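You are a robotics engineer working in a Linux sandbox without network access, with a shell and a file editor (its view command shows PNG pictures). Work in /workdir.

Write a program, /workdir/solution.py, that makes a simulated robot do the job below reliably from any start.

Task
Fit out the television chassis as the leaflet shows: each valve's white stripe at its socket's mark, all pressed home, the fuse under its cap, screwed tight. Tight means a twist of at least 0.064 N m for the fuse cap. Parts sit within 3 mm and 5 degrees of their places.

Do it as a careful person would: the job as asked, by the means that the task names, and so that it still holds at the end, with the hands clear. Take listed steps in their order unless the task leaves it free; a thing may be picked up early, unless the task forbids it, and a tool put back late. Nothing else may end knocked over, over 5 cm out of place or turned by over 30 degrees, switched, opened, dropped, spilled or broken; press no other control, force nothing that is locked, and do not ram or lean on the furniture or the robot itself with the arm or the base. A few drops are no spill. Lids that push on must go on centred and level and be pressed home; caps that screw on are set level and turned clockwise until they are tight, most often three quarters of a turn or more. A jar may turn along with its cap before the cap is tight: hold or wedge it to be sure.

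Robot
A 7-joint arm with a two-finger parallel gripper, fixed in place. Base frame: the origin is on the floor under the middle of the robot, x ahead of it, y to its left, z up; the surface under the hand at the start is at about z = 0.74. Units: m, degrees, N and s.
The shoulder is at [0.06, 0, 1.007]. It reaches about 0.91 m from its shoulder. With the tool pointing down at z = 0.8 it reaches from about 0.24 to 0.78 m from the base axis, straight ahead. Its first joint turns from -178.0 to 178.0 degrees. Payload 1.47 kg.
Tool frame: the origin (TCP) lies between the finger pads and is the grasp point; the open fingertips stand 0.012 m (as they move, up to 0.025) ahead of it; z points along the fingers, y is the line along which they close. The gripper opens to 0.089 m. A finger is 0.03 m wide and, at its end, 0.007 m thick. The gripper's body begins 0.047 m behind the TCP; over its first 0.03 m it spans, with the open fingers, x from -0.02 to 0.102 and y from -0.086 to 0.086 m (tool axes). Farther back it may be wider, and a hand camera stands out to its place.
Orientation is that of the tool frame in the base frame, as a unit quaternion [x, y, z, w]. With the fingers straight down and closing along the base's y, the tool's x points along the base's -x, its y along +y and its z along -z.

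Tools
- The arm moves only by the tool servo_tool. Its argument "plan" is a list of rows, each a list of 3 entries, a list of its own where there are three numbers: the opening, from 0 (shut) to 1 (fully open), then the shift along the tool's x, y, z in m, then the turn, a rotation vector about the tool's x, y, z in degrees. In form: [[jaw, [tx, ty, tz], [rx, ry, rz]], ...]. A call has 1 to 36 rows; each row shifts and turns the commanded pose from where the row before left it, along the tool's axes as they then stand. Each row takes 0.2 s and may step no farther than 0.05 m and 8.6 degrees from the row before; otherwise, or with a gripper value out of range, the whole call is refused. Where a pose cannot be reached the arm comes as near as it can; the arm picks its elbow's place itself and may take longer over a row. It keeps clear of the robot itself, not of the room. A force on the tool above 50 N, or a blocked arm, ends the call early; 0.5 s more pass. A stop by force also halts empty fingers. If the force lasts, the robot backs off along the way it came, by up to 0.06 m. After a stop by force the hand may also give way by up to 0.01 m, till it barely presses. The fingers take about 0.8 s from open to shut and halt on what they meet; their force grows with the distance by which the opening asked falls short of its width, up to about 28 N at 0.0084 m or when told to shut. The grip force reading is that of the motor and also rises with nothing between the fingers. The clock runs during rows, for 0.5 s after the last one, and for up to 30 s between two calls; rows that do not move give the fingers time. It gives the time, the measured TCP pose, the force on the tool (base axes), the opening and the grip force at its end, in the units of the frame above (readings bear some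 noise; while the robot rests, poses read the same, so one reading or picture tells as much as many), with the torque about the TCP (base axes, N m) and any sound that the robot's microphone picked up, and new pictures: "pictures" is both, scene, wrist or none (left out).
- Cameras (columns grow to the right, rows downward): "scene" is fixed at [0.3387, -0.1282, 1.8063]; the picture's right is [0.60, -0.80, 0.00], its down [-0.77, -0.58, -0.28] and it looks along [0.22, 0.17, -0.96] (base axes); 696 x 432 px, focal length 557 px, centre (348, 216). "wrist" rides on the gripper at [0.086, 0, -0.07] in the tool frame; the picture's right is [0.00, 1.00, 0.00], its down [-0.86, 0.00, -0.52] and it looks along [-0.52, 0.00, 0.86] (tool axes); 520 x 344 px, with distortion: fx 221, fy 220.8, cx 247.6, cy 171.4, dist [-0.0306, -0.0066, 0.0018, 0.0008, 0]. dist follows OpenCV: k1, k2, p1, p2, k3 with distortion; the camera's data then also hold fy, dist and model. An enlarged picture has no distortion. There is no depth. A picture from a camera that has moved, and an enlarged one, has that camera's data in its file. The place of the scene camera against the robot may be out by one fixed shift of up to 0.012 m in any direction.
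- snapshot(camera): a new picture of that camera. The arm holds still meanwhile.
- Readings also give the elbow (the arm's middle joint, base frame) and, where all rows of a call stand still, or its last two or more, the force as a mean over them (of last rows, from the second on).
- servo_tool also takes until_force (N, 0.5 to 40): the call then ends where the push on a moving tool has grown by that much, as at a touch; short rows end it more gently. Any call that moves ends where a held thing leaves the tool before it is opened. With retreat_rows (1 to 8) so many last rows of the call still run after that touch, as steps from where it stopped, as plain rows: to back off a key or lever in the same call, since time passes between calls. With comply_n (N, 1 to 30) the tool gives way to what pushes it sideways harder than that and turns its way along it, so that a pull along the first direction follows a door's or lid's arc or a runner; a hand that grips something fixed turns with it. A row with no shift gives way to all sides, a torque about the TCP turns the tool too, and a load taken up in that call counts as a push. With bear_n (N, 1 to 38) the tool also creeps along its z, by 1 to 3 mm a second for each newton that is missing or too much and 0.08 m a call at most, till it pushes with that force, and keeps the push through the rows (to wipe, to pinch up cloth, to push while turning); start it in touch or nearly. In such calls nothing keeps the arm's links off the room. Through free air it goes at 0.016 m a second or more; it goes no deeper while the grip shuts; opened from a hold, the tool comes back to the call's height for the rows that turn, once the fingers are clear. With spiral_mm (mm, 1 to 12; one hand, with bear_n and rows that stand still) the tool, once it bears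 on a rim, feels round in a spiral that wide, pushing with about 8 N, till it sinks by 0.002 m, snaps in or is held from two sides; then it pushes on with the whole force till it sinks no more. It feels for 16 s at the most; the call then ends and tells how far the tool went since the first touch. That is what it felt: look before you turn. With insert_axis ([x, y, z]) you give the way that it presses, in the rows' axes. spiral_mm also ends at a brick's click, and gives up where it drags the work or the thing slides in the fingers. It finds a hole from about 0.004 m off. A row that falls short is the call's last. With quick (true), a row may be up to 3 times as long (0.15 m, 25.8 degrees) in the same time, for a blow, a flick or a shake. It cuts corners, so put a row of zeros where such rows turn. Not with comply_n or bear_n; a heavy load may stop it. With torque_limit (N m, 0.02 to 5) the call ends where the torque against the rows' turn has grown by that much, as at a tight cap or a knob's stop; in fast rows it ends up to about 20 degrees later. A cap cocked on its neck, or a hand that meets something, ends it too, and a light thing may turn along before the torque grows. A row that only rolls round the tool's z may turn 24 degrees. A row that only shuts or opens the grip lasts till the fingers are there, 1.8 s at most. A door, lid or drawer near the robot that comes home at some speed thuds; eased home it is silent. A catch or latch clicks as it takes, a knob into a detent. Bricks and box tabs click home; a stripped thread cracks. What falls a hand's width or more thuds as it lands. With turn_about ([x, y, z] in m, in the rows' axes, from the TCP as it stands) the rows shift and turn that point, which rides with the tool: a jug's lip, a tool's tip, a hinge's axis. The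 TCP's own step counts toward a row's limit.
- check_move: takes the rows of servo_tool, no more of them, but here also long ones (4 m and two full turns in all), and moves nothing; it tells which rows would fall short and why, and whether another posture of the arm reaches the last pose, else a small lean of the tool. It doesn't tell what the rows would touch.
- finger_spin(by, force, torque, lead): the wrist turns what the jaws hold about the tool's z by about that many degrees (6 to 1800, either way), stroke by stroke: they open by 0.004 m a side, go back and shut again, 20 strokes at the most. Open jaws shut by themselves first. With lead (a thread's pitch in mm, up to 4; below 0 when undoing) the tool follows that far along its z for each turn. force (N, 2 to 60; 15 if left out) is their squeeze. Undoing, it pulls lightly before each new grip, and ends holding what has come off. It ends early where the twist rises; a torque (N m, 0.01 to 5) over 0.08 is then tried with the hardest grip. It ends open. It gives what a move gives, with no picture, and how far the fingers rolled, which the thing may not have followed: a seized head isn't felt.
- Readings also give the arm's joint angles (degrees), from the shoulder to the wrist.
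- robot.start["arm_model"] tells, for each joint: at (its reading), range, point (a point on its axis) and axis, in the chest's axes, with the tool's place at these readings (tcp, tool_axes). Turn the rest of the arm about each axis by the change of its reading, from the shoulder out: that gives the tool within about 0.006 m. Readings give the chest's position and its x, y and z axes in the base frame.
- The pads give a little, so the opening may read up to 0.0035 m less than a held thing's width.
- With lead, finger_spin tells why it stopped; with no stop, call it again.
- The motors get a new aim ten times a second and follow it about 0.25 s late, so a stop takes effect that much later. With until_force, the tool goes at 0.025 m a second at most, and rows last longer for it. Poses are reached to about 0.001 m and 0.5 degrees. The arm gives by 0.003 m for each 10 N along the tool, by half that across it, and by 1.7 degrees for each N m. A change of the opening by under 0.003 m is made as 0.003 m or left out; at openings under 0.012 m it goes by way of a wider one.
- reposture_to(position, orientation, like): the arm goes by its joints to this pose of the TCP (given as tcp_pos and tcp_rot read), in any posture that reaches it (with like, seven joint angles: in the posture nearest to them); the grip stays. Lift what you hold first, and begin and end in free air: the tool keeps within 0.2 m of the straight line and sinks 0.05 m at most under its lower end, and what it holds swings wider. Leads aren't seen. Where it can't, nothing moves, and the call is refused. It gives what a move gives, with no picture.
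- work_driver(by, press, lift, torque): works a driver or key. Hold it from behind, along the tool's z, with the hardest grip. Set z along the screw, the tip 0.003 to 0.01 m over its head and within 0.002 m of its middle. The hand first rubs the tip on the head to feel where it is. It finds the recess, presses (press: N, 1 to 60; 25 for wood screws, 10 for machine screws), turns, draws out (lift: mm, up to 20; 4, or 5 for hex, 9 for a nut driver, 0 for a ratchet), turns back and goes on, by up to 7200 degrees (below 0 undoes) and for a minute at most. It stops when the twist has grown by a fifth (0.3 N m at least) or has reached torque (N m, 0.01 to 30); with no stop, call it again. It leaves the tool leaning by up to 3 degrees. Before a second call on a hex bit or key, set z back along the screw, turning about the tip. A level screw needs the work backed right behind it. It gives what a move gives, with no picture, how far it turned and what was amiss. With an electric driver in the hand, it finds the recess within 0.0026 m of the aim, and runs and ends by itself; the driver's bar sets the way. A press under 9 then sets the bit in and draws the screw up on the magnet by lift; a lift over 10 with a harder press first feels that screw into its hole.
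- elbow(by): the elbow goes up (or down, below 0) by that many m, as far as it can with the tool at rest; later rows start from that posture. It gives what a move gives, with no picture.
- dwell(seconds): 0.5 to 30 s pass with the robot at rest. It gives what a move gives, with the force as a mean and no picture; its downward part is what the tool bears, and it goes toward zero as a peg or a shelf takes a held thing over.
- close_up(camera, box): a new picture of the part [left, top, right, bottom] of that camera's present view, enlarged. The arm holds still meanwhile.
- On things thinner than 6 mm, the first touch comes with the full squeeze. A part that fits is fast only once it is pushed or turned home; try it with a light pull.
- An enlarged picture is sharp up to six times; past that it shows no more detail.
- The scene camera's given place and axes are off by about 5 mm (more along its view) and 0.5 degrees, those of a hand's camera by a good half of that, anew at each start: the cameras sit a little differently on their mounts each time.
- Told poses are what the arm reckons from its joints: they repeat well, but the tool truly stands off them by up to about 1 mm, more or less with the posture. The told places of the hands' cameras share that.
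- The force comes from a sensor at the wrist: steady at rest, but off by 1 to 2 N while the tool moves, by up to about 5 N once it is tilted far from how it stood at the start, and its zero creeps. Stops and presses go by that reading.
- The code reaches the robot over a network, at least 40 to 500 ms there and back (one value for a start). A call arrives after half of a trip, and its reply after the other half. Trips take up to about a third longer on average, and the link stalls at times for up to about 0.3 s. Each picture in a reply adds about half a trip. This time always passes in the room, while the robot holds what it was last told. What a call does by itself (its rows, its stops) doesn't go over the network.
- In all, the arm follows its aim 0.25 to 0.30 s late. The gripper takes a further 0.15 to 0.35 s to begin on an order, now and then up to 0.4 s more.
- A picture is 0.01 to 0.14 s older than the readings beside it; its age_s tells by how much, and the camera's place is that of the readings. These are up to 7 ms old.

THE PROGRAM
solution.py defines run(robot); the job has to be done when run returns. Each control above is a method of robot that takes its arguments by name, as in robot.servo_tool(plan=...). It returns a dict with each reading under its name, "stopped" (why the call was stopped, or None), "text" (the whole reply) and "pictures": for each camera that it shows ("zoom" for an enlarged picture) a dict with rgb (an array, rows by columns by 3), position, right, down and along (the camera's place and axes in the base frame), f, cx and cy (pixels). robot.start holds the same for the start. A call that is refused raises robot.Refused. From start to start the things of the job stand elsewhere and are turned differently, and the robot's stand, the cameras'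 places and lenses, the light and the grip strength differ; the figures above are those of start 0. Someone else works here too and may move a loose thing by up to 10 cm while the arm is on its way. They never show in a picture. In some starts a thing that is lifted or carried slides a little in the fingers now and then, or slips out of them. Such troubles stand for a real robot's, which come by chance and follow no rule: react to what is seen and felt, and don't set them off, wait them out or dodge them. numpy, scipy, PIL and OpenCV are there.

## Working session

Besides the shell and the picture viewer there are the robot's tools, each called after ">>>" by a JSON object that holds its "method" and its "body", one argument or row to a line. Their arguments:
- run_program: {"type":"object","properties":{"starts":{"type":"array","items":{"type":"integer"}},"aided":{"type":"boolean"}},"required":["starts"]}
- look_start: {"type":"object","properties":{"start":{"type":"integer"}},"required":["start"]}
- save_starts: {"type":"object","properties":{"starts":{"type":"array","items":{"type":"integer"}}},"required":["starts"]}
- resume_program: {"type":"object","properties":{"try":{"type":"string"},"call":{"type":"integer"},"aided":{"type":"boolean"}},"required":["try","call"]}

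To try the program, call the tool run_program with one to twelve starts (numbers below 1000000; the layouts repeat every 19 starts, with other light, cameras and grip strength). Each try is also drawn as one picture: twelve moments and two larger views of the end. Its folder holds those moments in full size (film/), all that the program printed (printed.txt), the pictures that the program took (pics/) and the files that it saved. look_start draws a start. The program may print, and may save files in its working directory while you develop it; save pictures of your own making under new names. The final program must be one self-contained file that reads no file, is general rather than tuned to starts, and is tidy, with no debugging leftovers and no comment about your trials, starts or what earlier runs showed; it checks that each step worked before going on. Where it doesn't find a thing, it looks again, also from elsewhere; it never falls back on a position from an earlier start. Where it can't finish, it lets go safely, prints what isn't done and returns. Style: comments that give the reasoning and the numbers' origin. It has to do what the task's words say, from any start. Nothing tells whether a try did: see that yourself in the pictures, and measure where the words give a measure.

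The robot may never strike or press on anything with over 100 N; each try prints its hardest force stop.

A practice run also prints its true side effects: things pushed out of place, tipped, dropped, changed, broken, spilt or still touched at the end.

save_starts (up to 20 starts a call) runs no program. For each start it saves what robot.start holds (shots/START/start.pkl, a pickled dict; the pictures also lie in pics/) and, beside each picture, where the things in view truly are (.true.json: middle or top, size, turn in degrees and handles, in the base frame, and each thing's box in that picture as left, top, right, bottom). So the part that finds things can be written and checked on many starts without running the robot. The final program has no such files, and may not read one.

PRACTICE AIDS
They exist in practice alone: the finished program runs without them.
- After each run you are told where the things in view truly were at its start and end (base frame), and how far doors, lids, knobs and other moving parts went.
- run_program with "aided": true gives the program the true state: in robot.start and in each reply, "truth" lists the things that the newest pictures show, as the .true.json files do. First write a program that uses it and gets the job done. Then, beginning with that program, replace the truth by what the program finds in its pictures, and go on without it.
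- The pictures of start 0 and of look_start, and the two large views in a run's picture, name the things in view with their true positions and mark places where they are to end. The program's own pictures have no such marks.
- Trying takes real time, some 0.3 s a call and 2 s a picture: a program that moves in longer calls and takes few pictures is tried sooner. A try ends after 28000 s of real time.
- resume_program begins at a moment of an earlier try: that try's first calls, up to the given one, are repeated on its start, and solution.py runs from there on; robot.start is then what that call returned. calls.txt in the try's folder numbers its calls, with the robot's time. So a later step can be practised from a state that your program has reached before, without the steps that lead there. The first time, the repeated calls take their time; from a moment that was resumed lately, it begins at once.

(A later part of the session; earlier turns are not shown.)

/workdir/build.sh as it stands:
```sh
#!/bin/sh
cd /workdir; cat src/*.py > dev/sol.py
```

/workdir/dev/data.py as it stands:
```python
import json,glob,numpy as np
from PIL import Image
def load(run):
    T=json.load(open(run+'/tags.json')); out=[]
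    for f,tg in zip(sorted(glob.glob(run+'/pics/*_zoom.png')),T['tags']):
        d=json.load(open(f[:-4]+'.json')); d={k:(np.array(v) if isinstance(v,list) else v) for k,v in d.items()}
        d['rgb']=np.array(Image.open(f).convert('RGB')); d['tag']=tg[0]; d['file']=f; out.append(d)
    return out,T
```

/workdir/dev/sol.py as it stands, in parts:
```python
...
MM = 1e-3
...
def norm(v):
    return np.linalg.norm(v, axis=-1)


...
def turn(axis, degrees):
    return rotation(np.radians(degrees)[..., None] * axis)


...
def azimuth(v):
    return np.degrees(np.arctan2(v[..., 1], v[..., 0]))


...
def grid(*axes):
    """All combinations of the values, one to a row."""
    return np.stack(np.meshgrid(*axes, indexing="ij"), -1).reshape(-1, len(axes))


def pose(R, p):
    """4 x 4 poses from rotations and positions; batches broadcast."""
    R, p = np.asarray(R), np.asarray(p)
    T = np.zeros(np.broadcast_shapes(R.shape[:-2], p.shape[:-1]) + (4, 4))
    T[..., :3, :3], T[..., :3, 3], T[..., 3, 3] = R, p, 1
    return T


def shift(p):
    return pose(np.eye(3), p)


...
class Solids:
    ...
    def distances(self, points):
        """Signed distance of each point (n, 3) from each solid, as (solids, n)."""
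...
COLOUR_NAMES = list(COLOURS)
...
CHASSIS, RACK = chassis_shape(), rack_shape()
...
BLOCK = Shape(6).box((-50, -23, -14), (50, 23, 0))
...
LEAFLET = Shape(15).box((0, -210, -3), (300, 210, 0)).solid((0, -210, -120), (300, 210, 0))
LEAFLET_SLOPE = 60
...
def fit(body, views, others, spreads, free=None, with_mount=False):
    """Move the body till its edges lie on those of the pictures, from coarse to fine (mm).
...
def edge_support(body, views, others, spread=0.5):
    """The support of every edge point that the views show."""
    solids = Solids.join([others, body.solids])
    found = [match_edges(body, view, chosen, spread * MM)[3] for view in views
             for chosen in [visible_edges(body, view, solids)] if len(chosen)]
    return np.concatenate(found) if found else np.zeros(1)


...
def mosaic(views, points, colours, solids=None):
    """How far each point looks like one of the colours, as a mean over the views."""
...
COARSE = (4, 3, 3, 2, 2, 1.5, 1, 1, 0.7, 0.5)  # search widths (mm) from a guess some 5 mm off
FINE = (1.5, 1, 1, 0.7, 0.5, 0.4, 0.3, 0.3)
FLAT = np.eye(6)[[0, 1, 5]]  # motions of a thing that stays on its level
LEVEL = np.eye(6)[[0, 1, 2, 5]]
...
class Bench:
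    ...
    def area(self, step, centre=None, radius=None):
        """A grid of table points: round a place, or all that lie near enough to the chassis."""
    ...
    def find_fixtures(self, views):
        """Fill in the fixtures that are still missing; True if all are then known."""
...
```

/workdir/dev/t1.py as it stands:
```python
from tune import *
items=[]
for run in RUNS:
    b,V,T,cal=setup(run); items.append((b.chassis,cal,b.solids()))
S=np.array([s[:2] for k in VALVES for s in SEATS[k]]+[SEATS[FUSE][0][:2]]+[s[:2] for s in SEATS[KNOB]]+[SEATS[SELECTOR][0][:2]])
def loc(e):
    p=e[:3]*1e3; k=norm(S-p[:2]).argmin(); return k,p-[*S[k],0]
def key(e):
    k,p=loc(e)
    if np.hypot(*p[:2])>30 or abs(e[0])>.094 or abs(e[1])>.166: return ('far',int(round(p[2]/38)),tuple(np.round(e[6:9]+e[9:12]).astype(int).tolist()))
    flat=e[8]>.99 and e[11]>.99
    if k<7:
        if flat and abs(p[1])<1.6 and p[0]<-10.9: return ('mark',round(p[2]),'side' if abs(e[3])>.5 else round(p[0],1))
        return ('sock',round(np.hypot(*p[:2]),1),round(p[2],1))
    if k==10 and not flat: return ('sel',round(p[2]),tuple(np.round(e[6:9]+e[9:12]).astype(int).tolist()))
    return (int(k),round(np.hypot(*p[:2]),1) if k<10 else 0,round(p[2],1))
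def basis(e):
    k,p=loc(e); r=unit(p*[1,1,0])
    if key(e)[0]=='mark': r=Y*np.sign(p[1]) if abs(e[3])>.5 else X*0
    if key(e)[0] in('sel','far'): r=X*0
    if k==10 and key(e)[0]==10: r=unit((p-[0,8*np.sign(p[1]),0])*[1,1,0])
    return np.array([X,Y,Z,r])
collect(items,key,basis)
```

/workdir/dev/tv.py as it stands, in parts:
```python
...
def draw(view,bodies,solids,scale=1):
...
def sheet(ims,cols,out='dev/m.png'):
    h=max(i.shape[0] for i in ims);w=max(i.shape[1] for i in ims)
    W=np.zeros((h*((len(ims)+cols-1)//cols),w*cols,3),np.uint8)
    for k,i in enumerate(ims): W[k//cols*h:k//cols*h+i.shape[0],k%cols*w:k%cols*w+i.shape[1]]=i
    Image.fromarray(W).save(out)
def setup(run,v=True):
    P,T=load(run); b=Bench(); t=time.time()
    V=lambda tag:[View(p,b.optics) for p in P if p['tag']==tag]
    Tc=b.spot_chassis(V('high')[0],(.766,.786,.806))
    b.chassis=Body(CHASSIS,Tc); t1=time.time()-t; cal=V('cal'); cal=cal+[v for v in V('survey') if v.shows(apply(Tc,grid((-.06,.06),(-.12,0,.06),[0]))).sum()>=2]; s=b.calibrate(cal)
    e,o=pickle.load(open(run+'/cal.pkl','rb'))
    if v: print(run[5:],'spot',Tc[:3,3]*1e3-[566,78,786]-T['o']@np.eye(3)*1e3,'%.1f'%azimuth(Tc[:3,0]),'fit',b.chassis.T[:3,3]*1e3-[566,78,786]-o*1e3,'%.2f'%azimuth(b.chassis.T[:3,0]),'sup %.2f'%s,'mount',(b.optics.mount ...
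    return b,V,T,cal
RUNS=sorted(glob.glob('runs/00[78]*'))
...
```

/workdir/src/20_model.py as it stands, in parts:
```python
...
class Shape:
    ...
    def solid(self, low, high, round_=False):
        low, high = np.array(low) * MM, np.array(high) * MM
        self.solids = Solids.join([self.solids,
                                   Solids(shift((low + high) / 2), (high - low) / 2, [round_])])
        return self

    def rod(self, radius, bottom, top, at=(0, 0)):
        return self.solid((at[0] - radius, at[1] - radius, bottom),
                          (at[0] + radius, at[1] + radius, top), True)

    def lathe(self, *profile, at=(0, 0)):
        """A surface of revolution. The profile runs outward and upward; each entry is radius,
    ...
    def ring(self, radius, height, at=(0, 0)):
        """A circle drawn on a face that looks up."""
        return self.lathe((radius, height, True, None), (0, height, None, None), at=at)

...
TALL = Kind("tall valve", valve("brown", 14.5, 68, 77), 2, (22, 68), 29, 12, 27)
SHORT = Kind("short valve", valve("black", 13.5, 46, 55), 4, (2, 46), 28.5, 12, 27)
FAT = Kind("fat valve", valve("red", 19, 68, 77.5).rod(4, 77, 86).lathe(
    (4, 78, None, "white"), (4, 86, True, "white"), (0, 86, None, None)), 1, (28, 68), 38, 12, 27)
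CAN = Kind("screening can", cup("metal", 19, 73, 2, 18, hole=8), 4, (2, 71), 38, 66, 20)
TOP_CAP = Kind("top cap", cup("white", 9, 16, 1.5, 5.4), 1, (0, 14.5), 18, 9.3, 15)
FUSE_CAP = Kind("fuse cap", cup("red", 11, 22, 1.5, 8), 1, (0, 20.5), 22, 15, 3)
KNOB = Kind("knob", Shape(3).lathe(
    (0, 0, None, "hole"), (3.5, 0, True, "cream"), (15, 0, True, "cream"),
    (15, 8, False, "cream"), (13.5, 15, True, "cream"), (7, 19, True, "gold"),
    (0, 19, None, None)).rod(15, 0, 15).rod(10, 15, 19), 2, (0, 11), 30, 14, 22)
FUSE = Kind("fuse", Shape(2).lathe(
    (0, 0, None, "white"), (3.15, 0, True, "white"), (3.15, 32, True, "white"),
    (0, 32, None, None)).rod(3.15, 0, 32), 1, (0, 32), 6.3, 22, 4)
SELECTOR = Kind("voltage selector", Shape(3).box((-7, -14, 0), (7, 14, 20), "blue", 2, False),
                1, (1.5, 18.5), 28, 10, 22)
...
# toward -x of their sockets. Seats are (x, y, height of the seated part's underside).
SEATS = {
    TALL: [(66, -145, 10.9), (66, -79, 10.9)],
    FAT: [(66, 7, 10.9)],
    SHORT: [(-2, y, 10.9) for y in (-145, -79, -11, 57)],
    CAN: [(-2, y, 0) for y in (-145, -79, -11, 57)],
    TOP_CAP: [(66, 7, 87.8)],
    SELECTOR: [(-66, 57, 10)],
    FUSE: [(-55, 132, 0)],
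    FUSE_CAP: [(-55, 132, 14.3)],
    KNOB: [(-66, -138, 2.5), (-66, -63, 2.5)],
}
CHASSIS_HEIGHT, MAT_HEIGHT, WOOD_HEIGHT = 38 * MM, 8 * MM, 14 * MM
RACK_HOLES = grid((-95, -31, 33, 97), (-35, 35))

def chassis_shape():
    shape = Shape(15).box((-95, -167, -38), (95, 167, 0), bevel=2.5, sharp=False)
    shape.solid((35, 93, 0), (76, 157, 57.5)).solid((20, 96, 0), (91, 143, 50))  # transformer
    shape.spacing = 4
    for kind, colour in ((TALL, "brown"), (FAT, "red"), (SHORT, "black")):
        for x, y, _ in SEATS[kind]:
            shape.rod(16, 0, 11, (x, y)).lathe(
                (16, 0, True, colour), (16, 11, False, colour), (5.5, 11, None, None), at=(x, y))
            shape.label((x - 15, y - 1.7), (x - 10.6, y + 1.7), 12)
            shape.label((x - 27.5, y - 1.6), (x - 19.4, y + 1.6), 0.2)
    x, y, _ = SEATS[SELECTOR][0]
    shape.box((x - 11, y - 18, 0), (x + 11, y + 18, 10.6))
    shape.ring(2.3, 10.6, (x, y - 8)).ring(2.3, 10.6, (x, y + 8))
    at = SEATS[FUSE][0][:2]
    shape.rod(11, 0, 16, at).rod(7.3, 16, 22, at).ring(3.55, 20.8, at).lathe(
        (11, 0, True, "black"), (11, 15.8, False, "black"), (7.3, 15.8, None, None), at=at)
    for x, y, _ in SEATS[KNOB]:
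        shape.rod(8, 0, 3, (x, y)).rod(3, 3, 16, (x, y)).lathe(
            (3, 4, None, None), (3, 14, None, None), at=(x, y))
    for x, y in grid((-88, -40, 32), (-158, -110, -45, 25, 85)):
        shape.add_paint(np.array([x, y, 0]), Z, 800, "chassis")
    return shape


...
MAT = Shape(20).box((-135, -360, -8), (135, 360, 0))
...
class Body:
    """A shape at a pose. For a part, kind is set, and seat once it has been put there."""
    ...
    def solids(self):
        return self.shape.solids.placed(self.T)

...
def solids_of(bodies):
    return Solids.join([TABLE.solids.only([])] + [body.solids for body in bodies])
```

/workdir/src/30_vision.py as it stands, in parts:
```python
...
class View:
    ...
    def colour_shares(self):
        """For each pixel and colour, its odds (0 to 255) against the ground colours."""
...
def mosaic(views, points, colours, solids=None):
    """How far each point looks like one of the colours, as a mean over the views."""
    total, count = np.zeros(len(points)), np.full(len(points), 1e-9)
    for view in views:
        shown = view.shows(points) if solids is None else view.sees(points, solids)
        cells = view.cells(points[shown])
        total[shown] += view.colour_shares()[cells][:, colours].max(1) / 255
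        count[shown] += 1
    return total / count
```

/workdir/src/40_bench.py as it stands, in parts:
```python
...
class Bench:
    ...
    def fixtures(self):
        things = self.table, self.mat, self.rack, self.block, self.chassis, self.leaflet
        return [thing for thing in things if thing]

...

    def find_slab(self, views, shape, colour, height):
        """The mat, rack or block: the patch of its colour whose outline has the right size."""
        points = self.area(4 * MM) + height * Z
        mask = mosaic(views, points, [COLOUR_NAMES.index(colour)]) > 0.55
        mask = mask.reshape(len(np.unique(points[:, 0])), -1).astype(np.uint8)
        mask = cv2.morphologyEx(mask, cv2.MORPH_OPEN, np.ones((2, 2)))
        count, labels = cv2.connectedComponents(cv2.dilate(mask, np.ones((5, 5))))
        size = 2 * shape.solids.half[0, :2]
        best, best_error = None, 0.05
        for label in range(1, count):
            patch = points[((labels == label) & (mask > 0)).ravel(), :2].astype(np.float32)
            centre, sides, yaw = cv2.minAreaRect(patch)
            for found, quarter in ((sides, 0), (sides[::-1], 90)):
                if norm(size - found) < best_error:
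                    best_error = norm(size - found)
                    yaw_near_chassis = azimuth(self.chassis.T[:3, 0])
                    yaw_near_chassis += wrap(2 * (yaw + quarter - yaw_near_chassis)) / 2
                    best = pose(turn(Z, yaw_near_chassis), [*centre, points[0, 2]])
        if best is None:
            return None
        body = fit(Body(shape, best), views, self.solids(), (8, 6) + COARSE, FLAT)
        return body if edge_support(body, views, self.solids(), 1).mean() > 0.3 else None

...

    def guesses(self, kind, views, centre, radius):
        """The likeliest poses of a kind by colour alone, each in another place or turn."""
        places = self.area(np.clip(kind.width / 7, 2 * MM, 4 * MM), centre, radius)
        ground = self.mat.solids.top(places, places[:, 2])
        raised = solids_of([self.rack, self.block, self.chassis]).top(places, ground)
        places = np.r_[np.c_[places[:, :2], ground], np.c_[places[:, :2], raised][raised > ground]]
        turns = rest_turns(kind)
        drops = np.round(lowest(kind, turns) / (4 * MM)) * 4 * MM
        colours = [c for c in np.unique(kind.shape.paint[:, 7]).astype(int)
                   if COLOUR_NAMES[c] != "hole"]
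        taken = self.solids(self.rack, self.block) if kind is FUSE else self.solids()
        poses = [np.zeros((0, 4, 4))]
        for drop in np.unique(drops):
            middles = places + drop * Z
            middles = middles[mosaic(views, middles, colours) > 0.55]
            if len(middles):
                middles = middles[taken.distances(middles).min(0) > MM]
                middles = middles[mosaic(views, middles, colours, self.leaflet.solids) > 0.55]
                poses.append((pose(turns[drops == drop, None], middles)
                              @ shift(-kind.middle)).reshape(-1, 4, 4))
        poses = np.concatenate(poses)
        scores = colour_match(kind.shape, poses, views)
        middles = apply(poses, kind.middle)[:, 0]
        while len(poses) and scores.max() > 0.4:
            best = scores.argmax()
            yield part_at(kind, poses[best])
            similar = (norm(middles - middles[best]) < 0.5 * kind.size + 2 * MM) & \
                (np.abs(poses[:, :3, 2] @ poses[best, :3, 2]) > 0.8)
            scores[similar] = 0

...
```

View /workdir/dev/m.png

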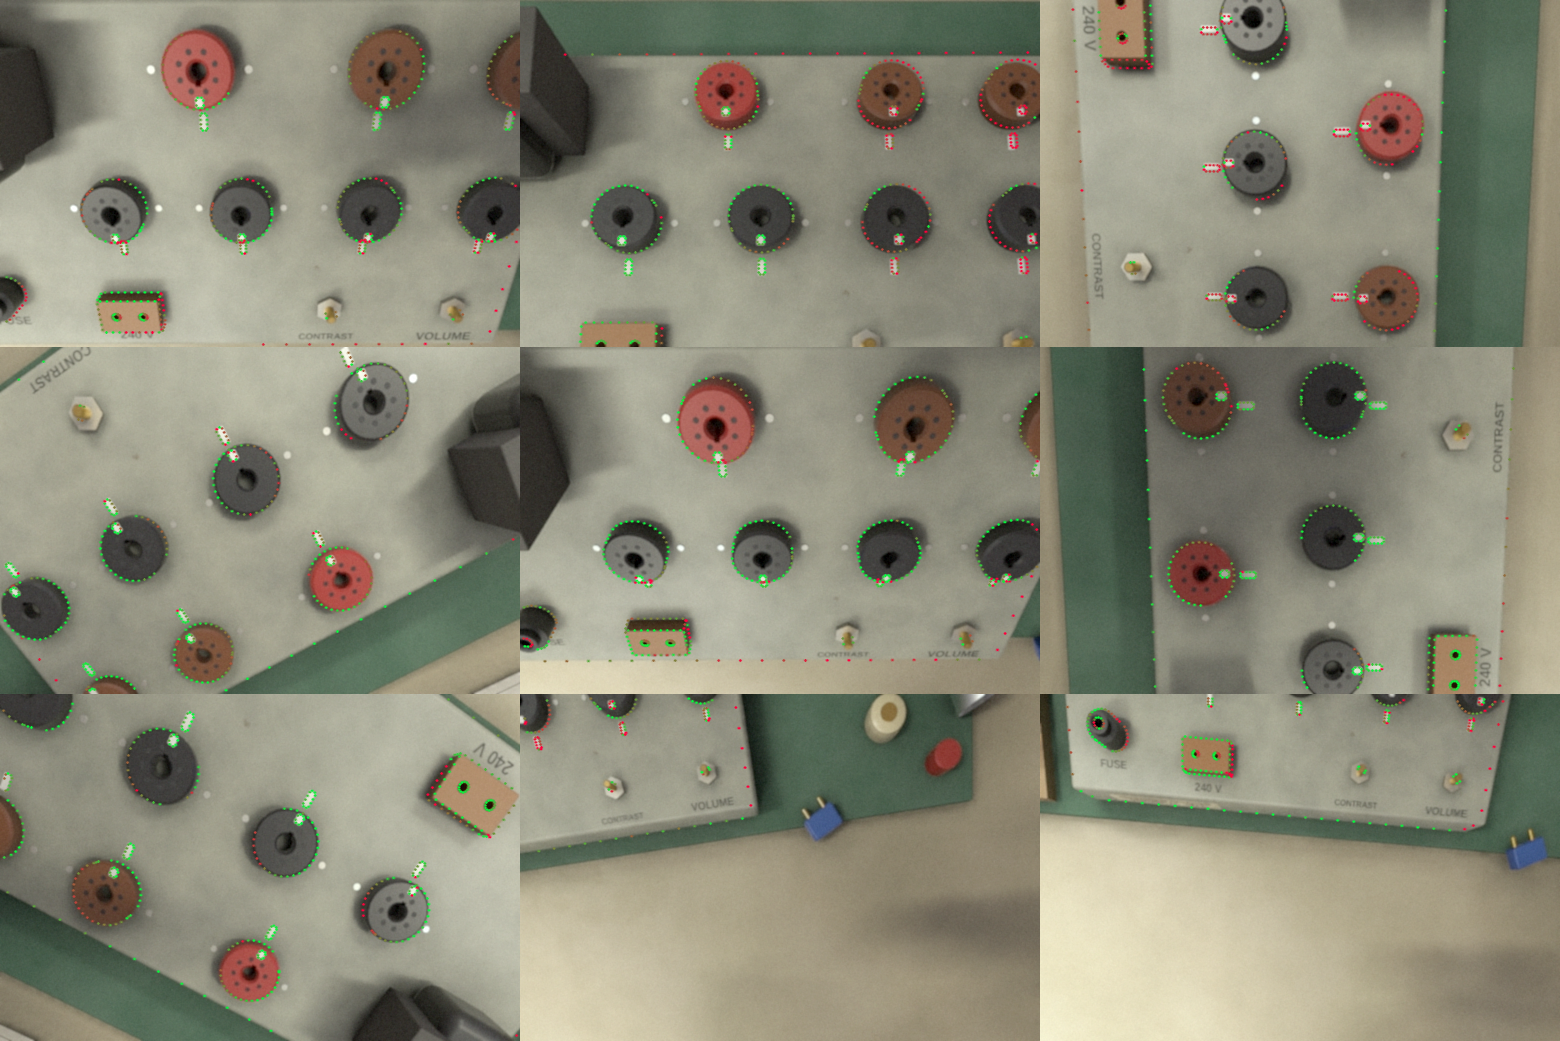

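```bash
cd /workdir; cat > dev/t4.py <<'E'
from tv import *
for run in ('runs/008_start12','runs/008_start9'):
    P,T=load(run)
    for p,t in list(zip(P,T['tags']))[:12]:
        R=Rotation.from_quat(t[2]).as_matrix()
        print(p['tag'],(R.T@(p['position']-t[1]))*1e3,p['age_s'],np.array([p['right'],p['down'],p['along']])[2]@R)
E
python dev/t4.py; head -20 runs/008_start12/calls.txt | cut -c1-200
```

```text
high [ 86.82   0.06 -70.4 ] 0.11 [-0.52  0.    0.86]
high [ 86.86   0.16 -70.49] 0.123 [-0.52  0.    0.86]
cal [ 86.44  -0.37 -70.53] 0.127 [-0.52  0.    0.86]
cal [ 87.12   0.06 -69.51] 0.122 [-0.52 -0.    0.86]
cal [ 86.99   0.7  -70.38] 0.134 [-0.52 -0.    0.86]
cal [ 86.28   0.38 -70.83] 0.105 [-0.52 -0.    0.85]
cal [ 86.43   0.02 -70.58] 0.121 [-0.52 -0.    0.86]
cal [ 86.63  -0.38 -70.49] 0.129 [-0.52 -0.    0.86]
cal [ 86.    -0.21 -70.69] 0.107 [-0.52 -0.    0.86]
survey [ 86.74  -0.51 -70.29] 0.112 [-0.52 -0.    0.86]
survey [ 86.51  -0.35 -70.81] 0.13 [-0.51  0.    0.86]
survey [ 86.51  -0.22 -70.49] 0.114 [-0.52  0.    0.86]
high [ 86.64  -0.24 -70.47] 0.046 [-0.52  0.    0.86]
high [ 86.67  -0.34 -70.56] 0.033 [-0.52  0.    0.86]
cal [ 86.34  -0.4  -69.93] 0.019 [-0.52  0.    0.86]
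cal [ 86.54  -0.4  -70.52] 0.049 [-0.52  0.    0.86]
cal [ 87.24  -0.3  -70.07] 0.02 [-0.52 -0.    0.85]
cal [ 86.89   0.43 -70.67] 0.022 [-0.52 -0.    0.86]
cal [ 86.14  -0.39 -70.51] 0.035 [-0.52 -0.    0.86]
cal [ 86.23   0.04 -70.69] 0.047 [-0.52  0.    0.86]
cal [ 86.46   0.55 -70.5 ] 0.046 [-0.52 -0.    0.86]
survey [ 86.07  -0.45 -70.89] 0.047 [-0.52  0.    0.86]
survey [ 86.45   0.04 -70.39] 0.03 [-0.52  0.    0.86]
survey [ 86.54  -0.13 -70.57] 0.042 [-0.52  0.    0.86]
1 3.4 s reposture_to
2 3.4 s close_up
3 3.5 s close_up
4 5.3 s reposture_to
5 5.4 s close_up
6 7.5 s reposture_to
7 7.5 s close_up
8 11.8 s reposture_to
9 11.8 s close_up
10 13.4 s reposture_to
11 13.4 s close_up
12 17.2 s reposture_to
13 17.3 s close_up
14 20.4 s reposture_to
15 20.4 s close_up
16 22.0 s reposture_to
17 22.1 s close_up
18 26.9 s reposture_to
19 26.9 s close_up
20 28.2 s reposture_to
```

```bash
cd /workdir; cat > dev/t5.py <<'E'
from tv import *
for run in RUNS:
    b,V,T,cal=setup(run,False); S=V('survey'); t=time.time()
    ok=b.find_fixtures(S); o=np.array(T['o'])
    f=lambda x,n:'None' if x is None else '%s %.1f'%(np.round((x.T[:3,3]-o)*1e3-n,1),azimuth(x.T[:3,0]))
    print(run[5:],ok,f(b.mat,[591,69,748]),f(b.rack,[591,345,762]),f(b.block,[656,-260,762]),f(b.leaflet,[757,121,744]),'%.1f'%(time.time()-t))
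E
python dev/t5.py
```

```text
007_start0 False None [ 0.1  0.2 -1. ] -0.1 [ 0.5  0.1 -1. ] 0.2 None 0.7
007_start3 False None [-0.8  0.8 -1. ] 0.1 [ 0.3  0.7 -1. ] 0.1 None 0.7
008_start12 False None [ 0.8  0.3 -1.4] 0.0 [ 1.6  0.4 -1.4] 0.0 None 0.8
008_start14 False None [ 0.3  0.3 -1.3] 0.0 [ 1.1  0.2 -1.3] 0.0 None 0.7
008_start2 False None [-0.6 -0.5 -1.2] -0.1 [-0.2 -0.4 -1.2] -0.1 None 0.8
008_start7 False None [-0.2  0.4 -1.2] 0.1 [ 1.2  0.3 -1.2] 0.1 None 0.8
008_start8 False None [ 0.3 -0.1 -1.7] -0.0 [ 0.7  0.3 -1.7] -0.1 None 0.8
008_start9 False None [-0.  -0.5 -1.3] 0.0 [ 0.4 -0.2 -1.3] -0.0 None 0.8
```

```bash
cd /workdir; cat > dev/t6.py <<'E'
from tv import *
ims=[]
for run in RUNS[:8:2]:
    b,V,T,cal=setup(run,False); S=V('survey')
    pts=b.area(3*MM)+.008*Z; n=len(np.unique(pts[:,0]))
    m=[mosaic(S,pts,[COLOUR_NAMES.index(c)]).reshape(n,-1)[::-1,::-1] for c in('wood','mat','paper','table')]
    ims.append((np.dstack(m[:3])*255).astype(np.uint8)); ims.append((np.dstack([m[3]]*3)*255).astype(np.uint8))
    b.find_fixtures(S); print(fit(b.rack,S,b.solids(b.rack),FINE*2,LEVEL).T[:3,3]*1e3-np.array(T['o'])*1e3,fit(b.block,S,b.solids(b.block),FINE*2,LEVEL).T[2,3]*1e3)
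sheet(ims,4)
E
python dev/t6.py
```

```text
[591.01 345.22 761.89] 761.9109198351217
[591.8  345.31 760.72] 762.5082725934138
[590.32 344.57 761.59] 762.0178699800391
[591.33 344.95 761.1 ] 761.3360667857878
```

View /workdir/dev/m.png

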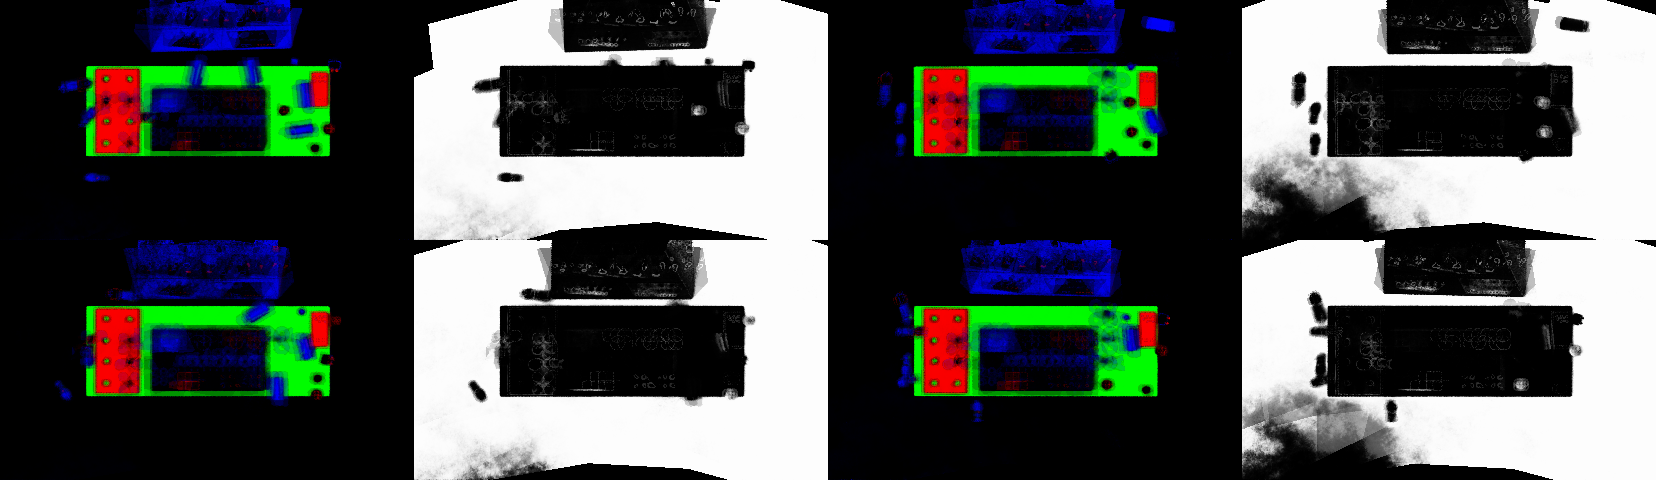

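```bash
cd /workdir; python - <<'E'
p='src/20_model.py'; s=open(p).read()
old=s[s.index('SEATS = {'):s.index('RACK_HOLES')]
new='''SEATS = {
    TALL: [(66, -145, 12), (66, -79, 12)],
    FAT: [(66, 7, 12)],
    SHORT: [(-2, y, 12) for y in (-145, -79, -11, 57)],
    CAN: [(-2, y, 1.5) for y in (-145, -79, -11, 57)],
    TOP_CAP: [(66, 7, 88.9)],
    SELECTOR: [(-66, 57, 11)],
    FUSE: [(-55, 132, 1)],
    FUSE_CAP: [(-55, 132, 15.3)],
    KNOB: [(-66, -138, 3.5), (-66, -63, 3.5)],
}
CHASSIS_HEIGHT, MAT_HEIGHT, WOOD_HEIGHT = 37 * MM, 8 * MM, 14 * MM
'''
s=s.replace(old,new)
s=s.replace("(-95, -167, -38), (95, 167, 0), bevel=2.5","(-95, -167, -37), (95, 167, 0), bevel=2.5")
s=s.replace("shape.solid((35, 93, 0), (76, 157, 57.5)).solid((20, 96, 0), (91, 143, 50))","shape.solid((35, 93, 0), (76, 157, 58.5)).solid((20, 96, 0), (91, 143, 51))")
s=s.replace('''shape.rod(16, 0, 11, (x, y)).lathe(
                (16, 0, True, colour), (16, 11, False, colour), (5.5, 11, None, None), at=(x, y))''','''shape.rod(16, 0, 12, (x, y)).lathe(
                (16.1, 0, True, colour), (16.1, 11, False, None), (15, 12, None, colour),
                (5.5, 12, None, None), at=(x, y))''')
s=s.replace("y + 1.7), 12)","y + 1.7), 12.2)").replace("y + 18, 10.6))","y + 18, 11))").replace("ring(2.3, 10.6","ring(2.3, 11")
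s=s.replace("shape.rod(11, 0, 16, at).rod(7.3, 16, 22, at).ring(3.55, 20.8, at)","shape.rod(11, 0, 17, at).rod(7.3, 17, 23, at).ring(3.55, 20.8, at)")
s=s.replace("shape.rod(8, 0, 3, (x, y)).rod(3, 3, 16, (x, y))","shape.rod(8, 0, 3, (x, y)).rod(3, 3, 17, (x, y))")
open(p,'w').write(s)
E
./build.sh; cat > dev/t7.py <<'E'
from tv import *
b,V,T,cal=setup(RUNS[0]); views=V('survey')
points = b.area(4 * MM) + .008 * Z
mask = mosaic(views, points, [1]) > 0.55
mask = mask.reshape(len(np.unique(points[:, 0])), -1).astype(np.uint8)
mask = cv2.morphologyEx(mask, cv2.MORPH_OPEN, np.ones((2, 2)))
count, labels = cv2.connectedComponents(cv2.dilate(mask, np.ones((5, 5))))
for l in range(1,count): print(cv2.minAreaRect(points[((labels == l) & (mask > 0)).ravel(), :2].astype(np.float32)))
m=Body(MAT,shift([.591,.069,.748])); fit(m,views,b.solids(),COARSE,FLAT); print(m.T[:3,3],edge_support(m,views,b.solids(),1).mean())
sheet([draw(v,[m],b.solids(),.75) for v in views[7:19]],4)
E
python dev/t7.py;  python dev/t1.py | sed 's/np.float64//g' | tail -42 | grep -v "'sel', [28]"
```

```text
007_start0 spot [  2.85  -6.28 -20.  ] 2.0 fit [0.17 0.01 0.73] -0.02 sup 0.76 mount [-0.28 -0.72  0.47] [-0.16  0.16 -0.33] [-0.02 -0.11] 0.7 1.4
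((0.5968636870384216, -0.11783707141876221), (0.26799991726875305, 0.3359999656677246), 0.0)
((0.4668636918067932, 0.13616293668746948), (0.012000009417533875, 0.007999986410140991), 90.0)
((0.510863721370697, 0.2521629333496094), (0.09599997103214264, 0.10799998044967651), 0.0)
((0.5148637294769287, 0.3861629068851471), (0.10399998724460602, 0.11199997365474701), -0.0)
((0.6648637056350708, 0.20816293358802795), (0.14800000190734863, 0.13199996948242188), 90.0)
((0.6668636202812195, 0.42816293239593506), (0.11999993026256561, 0.027999993413686752), -0.0)
((0.7008637189865112, 0.03016292303800583), (0.12799999117851257, 0.06000000238418579), 90.0)
((0.6928637027740479, 0.31216293573379517), (0.0040000081062316895, 0.0040000081062316895), 90.0)
((0.6928637027740479, 0.38416293263435364), (0.0040000081062316895, 0.0040000081062316895), 90.0)
[0.59 0.07 0.75] 0.5740087245814213
('sel', 0, (1, 0, -1)) n 551 sup 0.90 d [ 0.23 -0.    0.75  0.  ] rms 0.26
('sel', 11, (-1, 0, 1)) n 650 sup 0.79 d [-0.06  0.   -0.16  0.  ] rms 0.26
('sel', 11, (0, -1, 1)) n 505 sup 0.85 d [-0.    0.08  0.07  0.  ] rms 0.29
('sel', 11, (0, 1, 1)) n 353 sup 0.81 d [-0.    0.12 -0.55  0.  ] rms 0.23
('sel', 11, (1, 0, 1)) n 737 sup 0.90 d [-0.09 -0.    0.02  0.  ] rms 0.19
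('sel', 6, (-1, -1, 0)) n 60 sup 0.80 d [0.12 0.21 0.   0.  ] rms 0.27
('sel', 6, (-1, 1, 0)) n 24 sup 0.60 d [ 0.14 -0.09  0.    0.  ] rms 0.23
('sel', 6, (1, -1, 0)) n 54 sup 0.50 d [ 0.31 -0.3   0.    0.  ] rms 0.57
('sel', 6, (1, 1, 0)) n 42 sup 0.92 d [-0.12 -0.27  0.    0.  ] rms 0.21
('sel', 9, (-1, -1, 0)) n 61 sup 0.65 d [0.22 0.02 0.   0.  ] rms 0.28
('sel', 9, (-1, 1, 0)) n 24 sup 0.48 d [ 0.04 -0.17  0.    0.  ] rms 0.17
('sel', 9, (1, -1, 0)) n 54 sup 0.19 d [ 0.44 -0.19  0.    0.  ] rms 0.78
('sel', 9, (1, 1, 0)) n 43 sup 0.77 d [ 0.01 -0.32  0.    0.  ] rms 0.17
('sock', (10.6), (12.2)) n 1082 sup 0.89 d [ 0.02 -0.    0.06 -0.02] rms 0.18
('sock', (11.8), (12.2)) n 1088 sup 0.91 d [-0.   -0.03 -0.04  0.68] rms 0.23
('sock', (14.0), (12.2)) n 1088 sup 0.91 d [-0.   -0.03 -0.14  0.8 ] rms 0.23
('sock', (16.1), (0.0)) n 6388 sup 0.89 d [ 0.03 -0.1  -0.03  0.15] rms 0.27
('sock', (16.1), (1.8)) n 714 sup 0.81 d [-0.04  0.16  0.   -0.06] rms 0.33
('sock', (16.1), (11.0)) n 9028 sup 0.85 d [ 0.02  0.01 -0.02  0.1 ] rms 0.30
('sock', (16.1), (5.5)) n 699 sup 0.79 d [-0.05  0.16  0.    0.  ] rms 0.34
('sock', (16.1), (9.2)) n 683 sup 0.78 d [-0.    0.16  0.    0.03] rms 0.36
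('sock', (20.5), (0.2)) n 161 sup 0.62 d [-0.    0.05  0.02  0.11] rms 0.21
('sock', (22.5), (0.2)) n 176 sup 0.89 d [-0.    0.06 -0.05  0.42] rms 0.21
('sock', (24.5), (0.2)) n 186 sup 0.85 d [-0.    0.06 -0.01  0.5 ] rms 0.22
('sock', (26.5), (0.2)) n 184 sup 0.91 d [-0.    0.05 -0.05  0.34] rms 0.20
(10, 0, (11.0)) n 1937 sup 0.94 d [-0.09  0.09 -0.08 -0.11] rms 0.24
(7, (11.0), (0.0)) n 503 sup 0.89 d [ 0.01  0.01  0.17 -0.21] rms 0.27
(7, (11.0), (13.8)) n 65 sup 0.90 d [-0.04  0.    0.   -0.12] rms 0.22
(7, (11.0), (15.8)) n 526 sup 0.86 d [ 0.04 -0.02  0.2  -0.25] rms 0.25
(7, (11.0), (2.0)) n 69 sup 0.83 d [-0.04  0.23  0.   -0.39] rms 0.29
(7, (11.0), (5.9)) n 68 sup 0.87 d [ 0.04  0.17  0.   -0.28] rms 0.28
(7, (11.0), (9.9)) n 67 sup 0.90 d [ 0.05  0.07  0.   -0.19] rms 0.26
(7, (3.5), (20.8)) n 169 sup 0.85 d [-0.19 -0.05  0.14  0.2 ] rms 0.32
(7, (3.6), (20.8)) n 321 sup 0.79 d [-0.22  0.17  0.28  0.38] rms 0.36
(8, (3.0), (11.5)) n 97 sup 0.86 d [ 0.07 -0.02  0.   -0.11] rms 0.28
(8, (3.0), (6.5)) n 96 sup 0.67 d [-0.   -0.12  0.   -0.21] rms 0.35
(9, (3.0), (11.5)) n 136 sup 0.91 d [-0.01 -0.05  0.   -0.11] rms 0.23
(9, (3.0), (6.5)) n 128 sup 0.71 d [ 0.08 -0.25  0.   -0.35] rms 0.28
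```

```bash
cd /workdir; python - <<'E'
p='src/40_bench.py'; s=open(p).read()
old=s[s.index('    def find_slab('):s.index('    def guesses(')]
new='''    def find_outline(self, views, half, colour, height):
        """The pose of the rectangle that has most of a colour just inside its outline and least
        just outside, with x pointing away from the robot."""
        step = 4 * MM
        points = self.area(step) + height * Z
        image = mosaic(views, points, [COLOUR_NAMES.index(colour)])
        if self.rack:  # its wood is not the block's
            image[self.rack.solids.distances(points)[0] < 0.01] = 0
        image = image.reshape(len(np.unique(points[:, 0])), -1).astype(np.float32)
        reach = int(norm(half) / step) + 4
        offsets = grid(*[np.arange(-reach, reach + 1) * step] * 2)
        best, best_score = None, 0.25
        for yaw in range(-90, 90, 2):
            outside = (np.abs(offsets @ turn(Z, yaw)[:2, :2]) - half).max(1)
            kernel = -np.sign(outside) * (np.abs(outside) < 0.01)
            kernel = (kernel / (kernel > 0).sum()).reshape(2 * reach + 1, -1)
            scores = cv2.filter2D(image, -1, kernel, borderType=cv2.BORDER_CONSTANT)
            if scores.max() > best_score:
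                best, best_score = pose(turn(Z, yaw), points[scores.argmax()]), scores.max()
        return best

    def find_fixture(self, views, shape, colour, height):
        """The mat, rack, block or leaflet, or None. The leaflet is sought by its lowest strip."""
        half = np.array([0.02, 0.21]) if shape is LEAFLET else shape.solids.half[0, :2]
        T = self.find_outline(views, half, colour, height)
        if T is None:
            return None
        if shape is LEAFLET:
            T = T @ pose(turn(Y, -LEAFLET_SLOPE), -half[0] * X)
        body = fit(Body(shape, T), views, self.solids(), (8, 6) + COARSE, FLAT)
        return body if edge_support(body, views, self.solids(), 1.5).mean() > 0.25 else None

    def find_fixtures(self, views):
        """Fill in the fixtures that are still missing; True if all are then known."""
        wood = MAT_HEIGHT + WOOD_HEIGHT
        self.rack = self.rack or self.find_fixture(views, RACK, "wood", wood)
        self.block = self.block or self.rack and self.find_fixture(views, BLOCK, "wood", wood)
        self.mat = self.mat or self.find_fixture(views, MAT, "mat", MAT_HEIGHT)
        self.leaflet = self.leaflet or self.find_fixture(views, LEAFLET, "paper", 4 * MM)
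        return len(self.fixtures) == 6

'''
s=s.replace(old,new); open(p,'w').write(s)
p='dev/t5.py'; s=open(p).read()
s+='''    if b.leaflet: print('   sup',[round(edge_support(x,S,b.solids(x),1.5).mean(),2) for x in (b.mat,b.rack,b.block,b.leaflet) if x])
sheet([draw(v,b.fixtures[1:],b.solids(),.75) for v in S[9:21]],4)
'''
open(p,'w').write(s)
E
./build.sh; python dev/t5.py
```

```text
007_start0 False [   0.8 -152.8   -0.2] 0.0 [ 0.   0.2 -0.2] -0.1 [ 0.6 -0.1 -0.2] 0.2 None 2.1
007_start3 False [   0.3 -152.3   -0.1] 0.1 [-0.8  0.8 -0.1] 0.0 [ 0.3  0.7 -0.1] 0.0 None 2.0
008_start12 False [   1.8 -152.6   -0.6] 0.0 [ 0.8  0.4 -0.6] 0.1 [ 1.6  0.2 -0.6] -0.0 None 1.9
008_start14 False [   1.3 -152.8   -0.4] 0.0 [ 0.3  0.3 -0.4] 0.0 [ 1.1  0.1 -0.4] 0.0 None 1.9
008_start2 False [   0.2 -153.6   -0.3] 0.0 [-0.7 -0.4 -0.3] -0.1 [-0.2 -0.4 -0.3] -0.0 None 1.8
008_start7 False [   1.1 -152.7   -0.3] 0.1 [-0.3  0.4 -0.3] 0.1 [ 1.1  0.3 -0.3] 0.1 None 1.8
008_start8 False [   1.  -153.1   -0.8] -0.0 [ 0.3 -0.1 -0.8] -0.1 [ 0.7  0.3 -0.8] -0.1 None 1.8
008_start9 False [   0.7 -153.7   -0.4] -0.0 [-0.1 -0.5 -0.4] 0.0 [ 0.4 -0.3 -0.4] -0.1 None 1.9
```

View /workdir/dev/m.png

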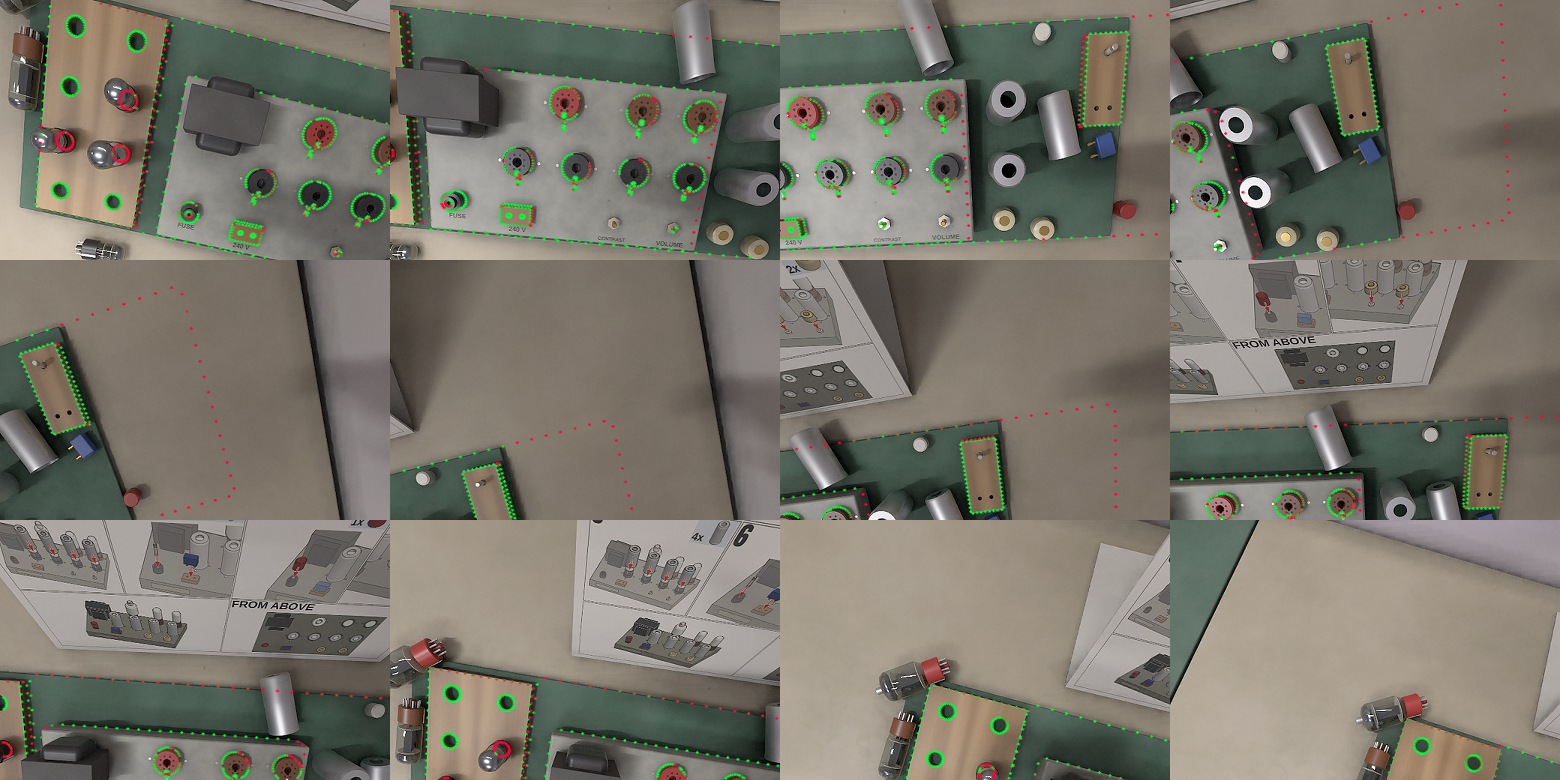

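```bash
cd /workdir; python - <<'E'
p='src/40_bench.py'; s=open(p).read()
s=s.replace('''    def find_outline(self, views, half, colour, height):
        """The pose of the rectangle that has most of a colour just inside its outline and least
        just outside, with x pointing away from the robot."""''','''    def find_outline(self, views, half, colours, height, unlike):
        """The pose of the rectangle that has most of the colours just inside its outline and
        least just outside, with x pointing away from the robot. unlike: known bodies of such a
        colour."""''')
s=s.replace('''        image = mosaic(views, points, [COLOUR_NAMES.index(colour)])
        if self.rack:  # its wood is not the block's
            image[self.rack.solids.distances(points)[0] < 0.01] = 0
''','''        image = mosaic(views, points, [COLOUR_NAMES.index(colour) for colour in colours])
        image[(solids_of(unlike).distances(points) < 0.02).any(0)] = 0
''')
s=s.replace("def find_fixture(self, views, shape, colour, height):","def find_fixture(self, views, shape, colours, height, *unlike):")
s=s.replace("self.find_outline(views, half, colour, height)","self.find_outline(views, half, colours, height, unlike)")
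old=s[s.index('        self.rack = self.rack or'):s.index('        return len(self.fixtures) == 6')]
new='''        self.rack = self.rack or self.find_fixture(views, RACK, ["wood"], wood)
        if self.rack:
            self.block = self.block or self.find_fixture(views, BLOCK, ["wood"], wood, self.rack)
        self.mat = self.mat or self.find_fixture(views, MAT, ["mat", "wood"], MAT_HEIGHT)
        self.leaflet = self.leaflet or self.find_fixture(views, LEAFLET, ["paper", "chassis"],
                                                         4 * MM, self.chassis)
'''
s=s.replace(old,new); open(p,'w').write(s)
p='src/30_vision.py'; s=open(p).read()
s=s.replace("total[shown] += view.colour_shares()[cells][:, colours].max(1) / 255","total[shown] += np.minimum(view.colour_shares()[cells][:, colours].sum(1) / 255, 1)")
open(p,'w').write(s)
E
./build.sh; python dev/t5.py
```

```text
007_start0 True [ 0.9 10.7 -0.2] -0.0 [ 0.   0.2 -0.2] -0.1 [ 0.6 -0.1 -0.2] 0.2 [ 17.4 -85.   -0.2] 1.6 2.2
   sup [np.float64(0.69), np.float64(0.68), np.float64(0.78), np.float64(0.86)]
007_start3 True [ 0.2 11.6 -0.1] 0.0 [-0.8  0.8 -0.1] 0.0 [ 0.3  0.7 -0.1] 0.0 [-561.8  359.    -0.1] -0.0 2.2
   sup [np.float64(0.71), np.float64(0.74), np.float64(0.91), np.float64(0.83)]
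008_start12 True [ 1.7 11.2 -0.6] 0.1 [ 0.8  0.4 -0.6] 0.1 [ 1.6  0.2 -0.6] -0.0 [-558.9  365.    -0.6] -0.0 2.2
   sup [np.float64(0.68), np.float64(0.6), np.float64(0.83), np.float64(0.66)]
008_start14 True [ 1.3 10.9 -0.4] 0.0 [ 0.3  0.3 -0.4] 0.0 [ 1.1  0.1 -0.4] 0.0 [  10.5 -128.2   -0.4] -2.1 2.2
   sup [np.float64(0.77), np.float64(0.68), np.float64(0.92), np.float64(0.88)]
008_start2 True [ 0.2 10.  -0.3] -0.0 [-0.7 -0.4 -0.3] -0.1 [-0.2 -0.4 -0.3] -0.0 [124.9 -46.2  -0.3] -0.0 2.2
   sup [np.float64(0.64), np.float64(0.68), np.float64(0.78), np.float64(0.25)]
008_start7 True [ 0.9  1.9 -0.3] 0.1 [-0.3  0.4 -0.3] 0.1 [ 1.1  0.3 -0.3] 0.1 [  16.5 -109.    -0.3] 1.1 2.2
   sup [np.float64(0.69), np.float64(0.72), np.float64(0.87), np.float64(0.86)]
008_start8 False [ 1.1 10.5 -0.8] -0.0 [ 0.3 -0.1 -0.8] -0.1 [ 0.7  0.3 -0.8] -0.1 None 2.2
008_start9 False [ 0.7 10.2 -0.4] -0.0 [-0.1 -0.5 -0.4] 0.0 [ 0.4 -0.3 -0.4] -0.1 None 2.2
```

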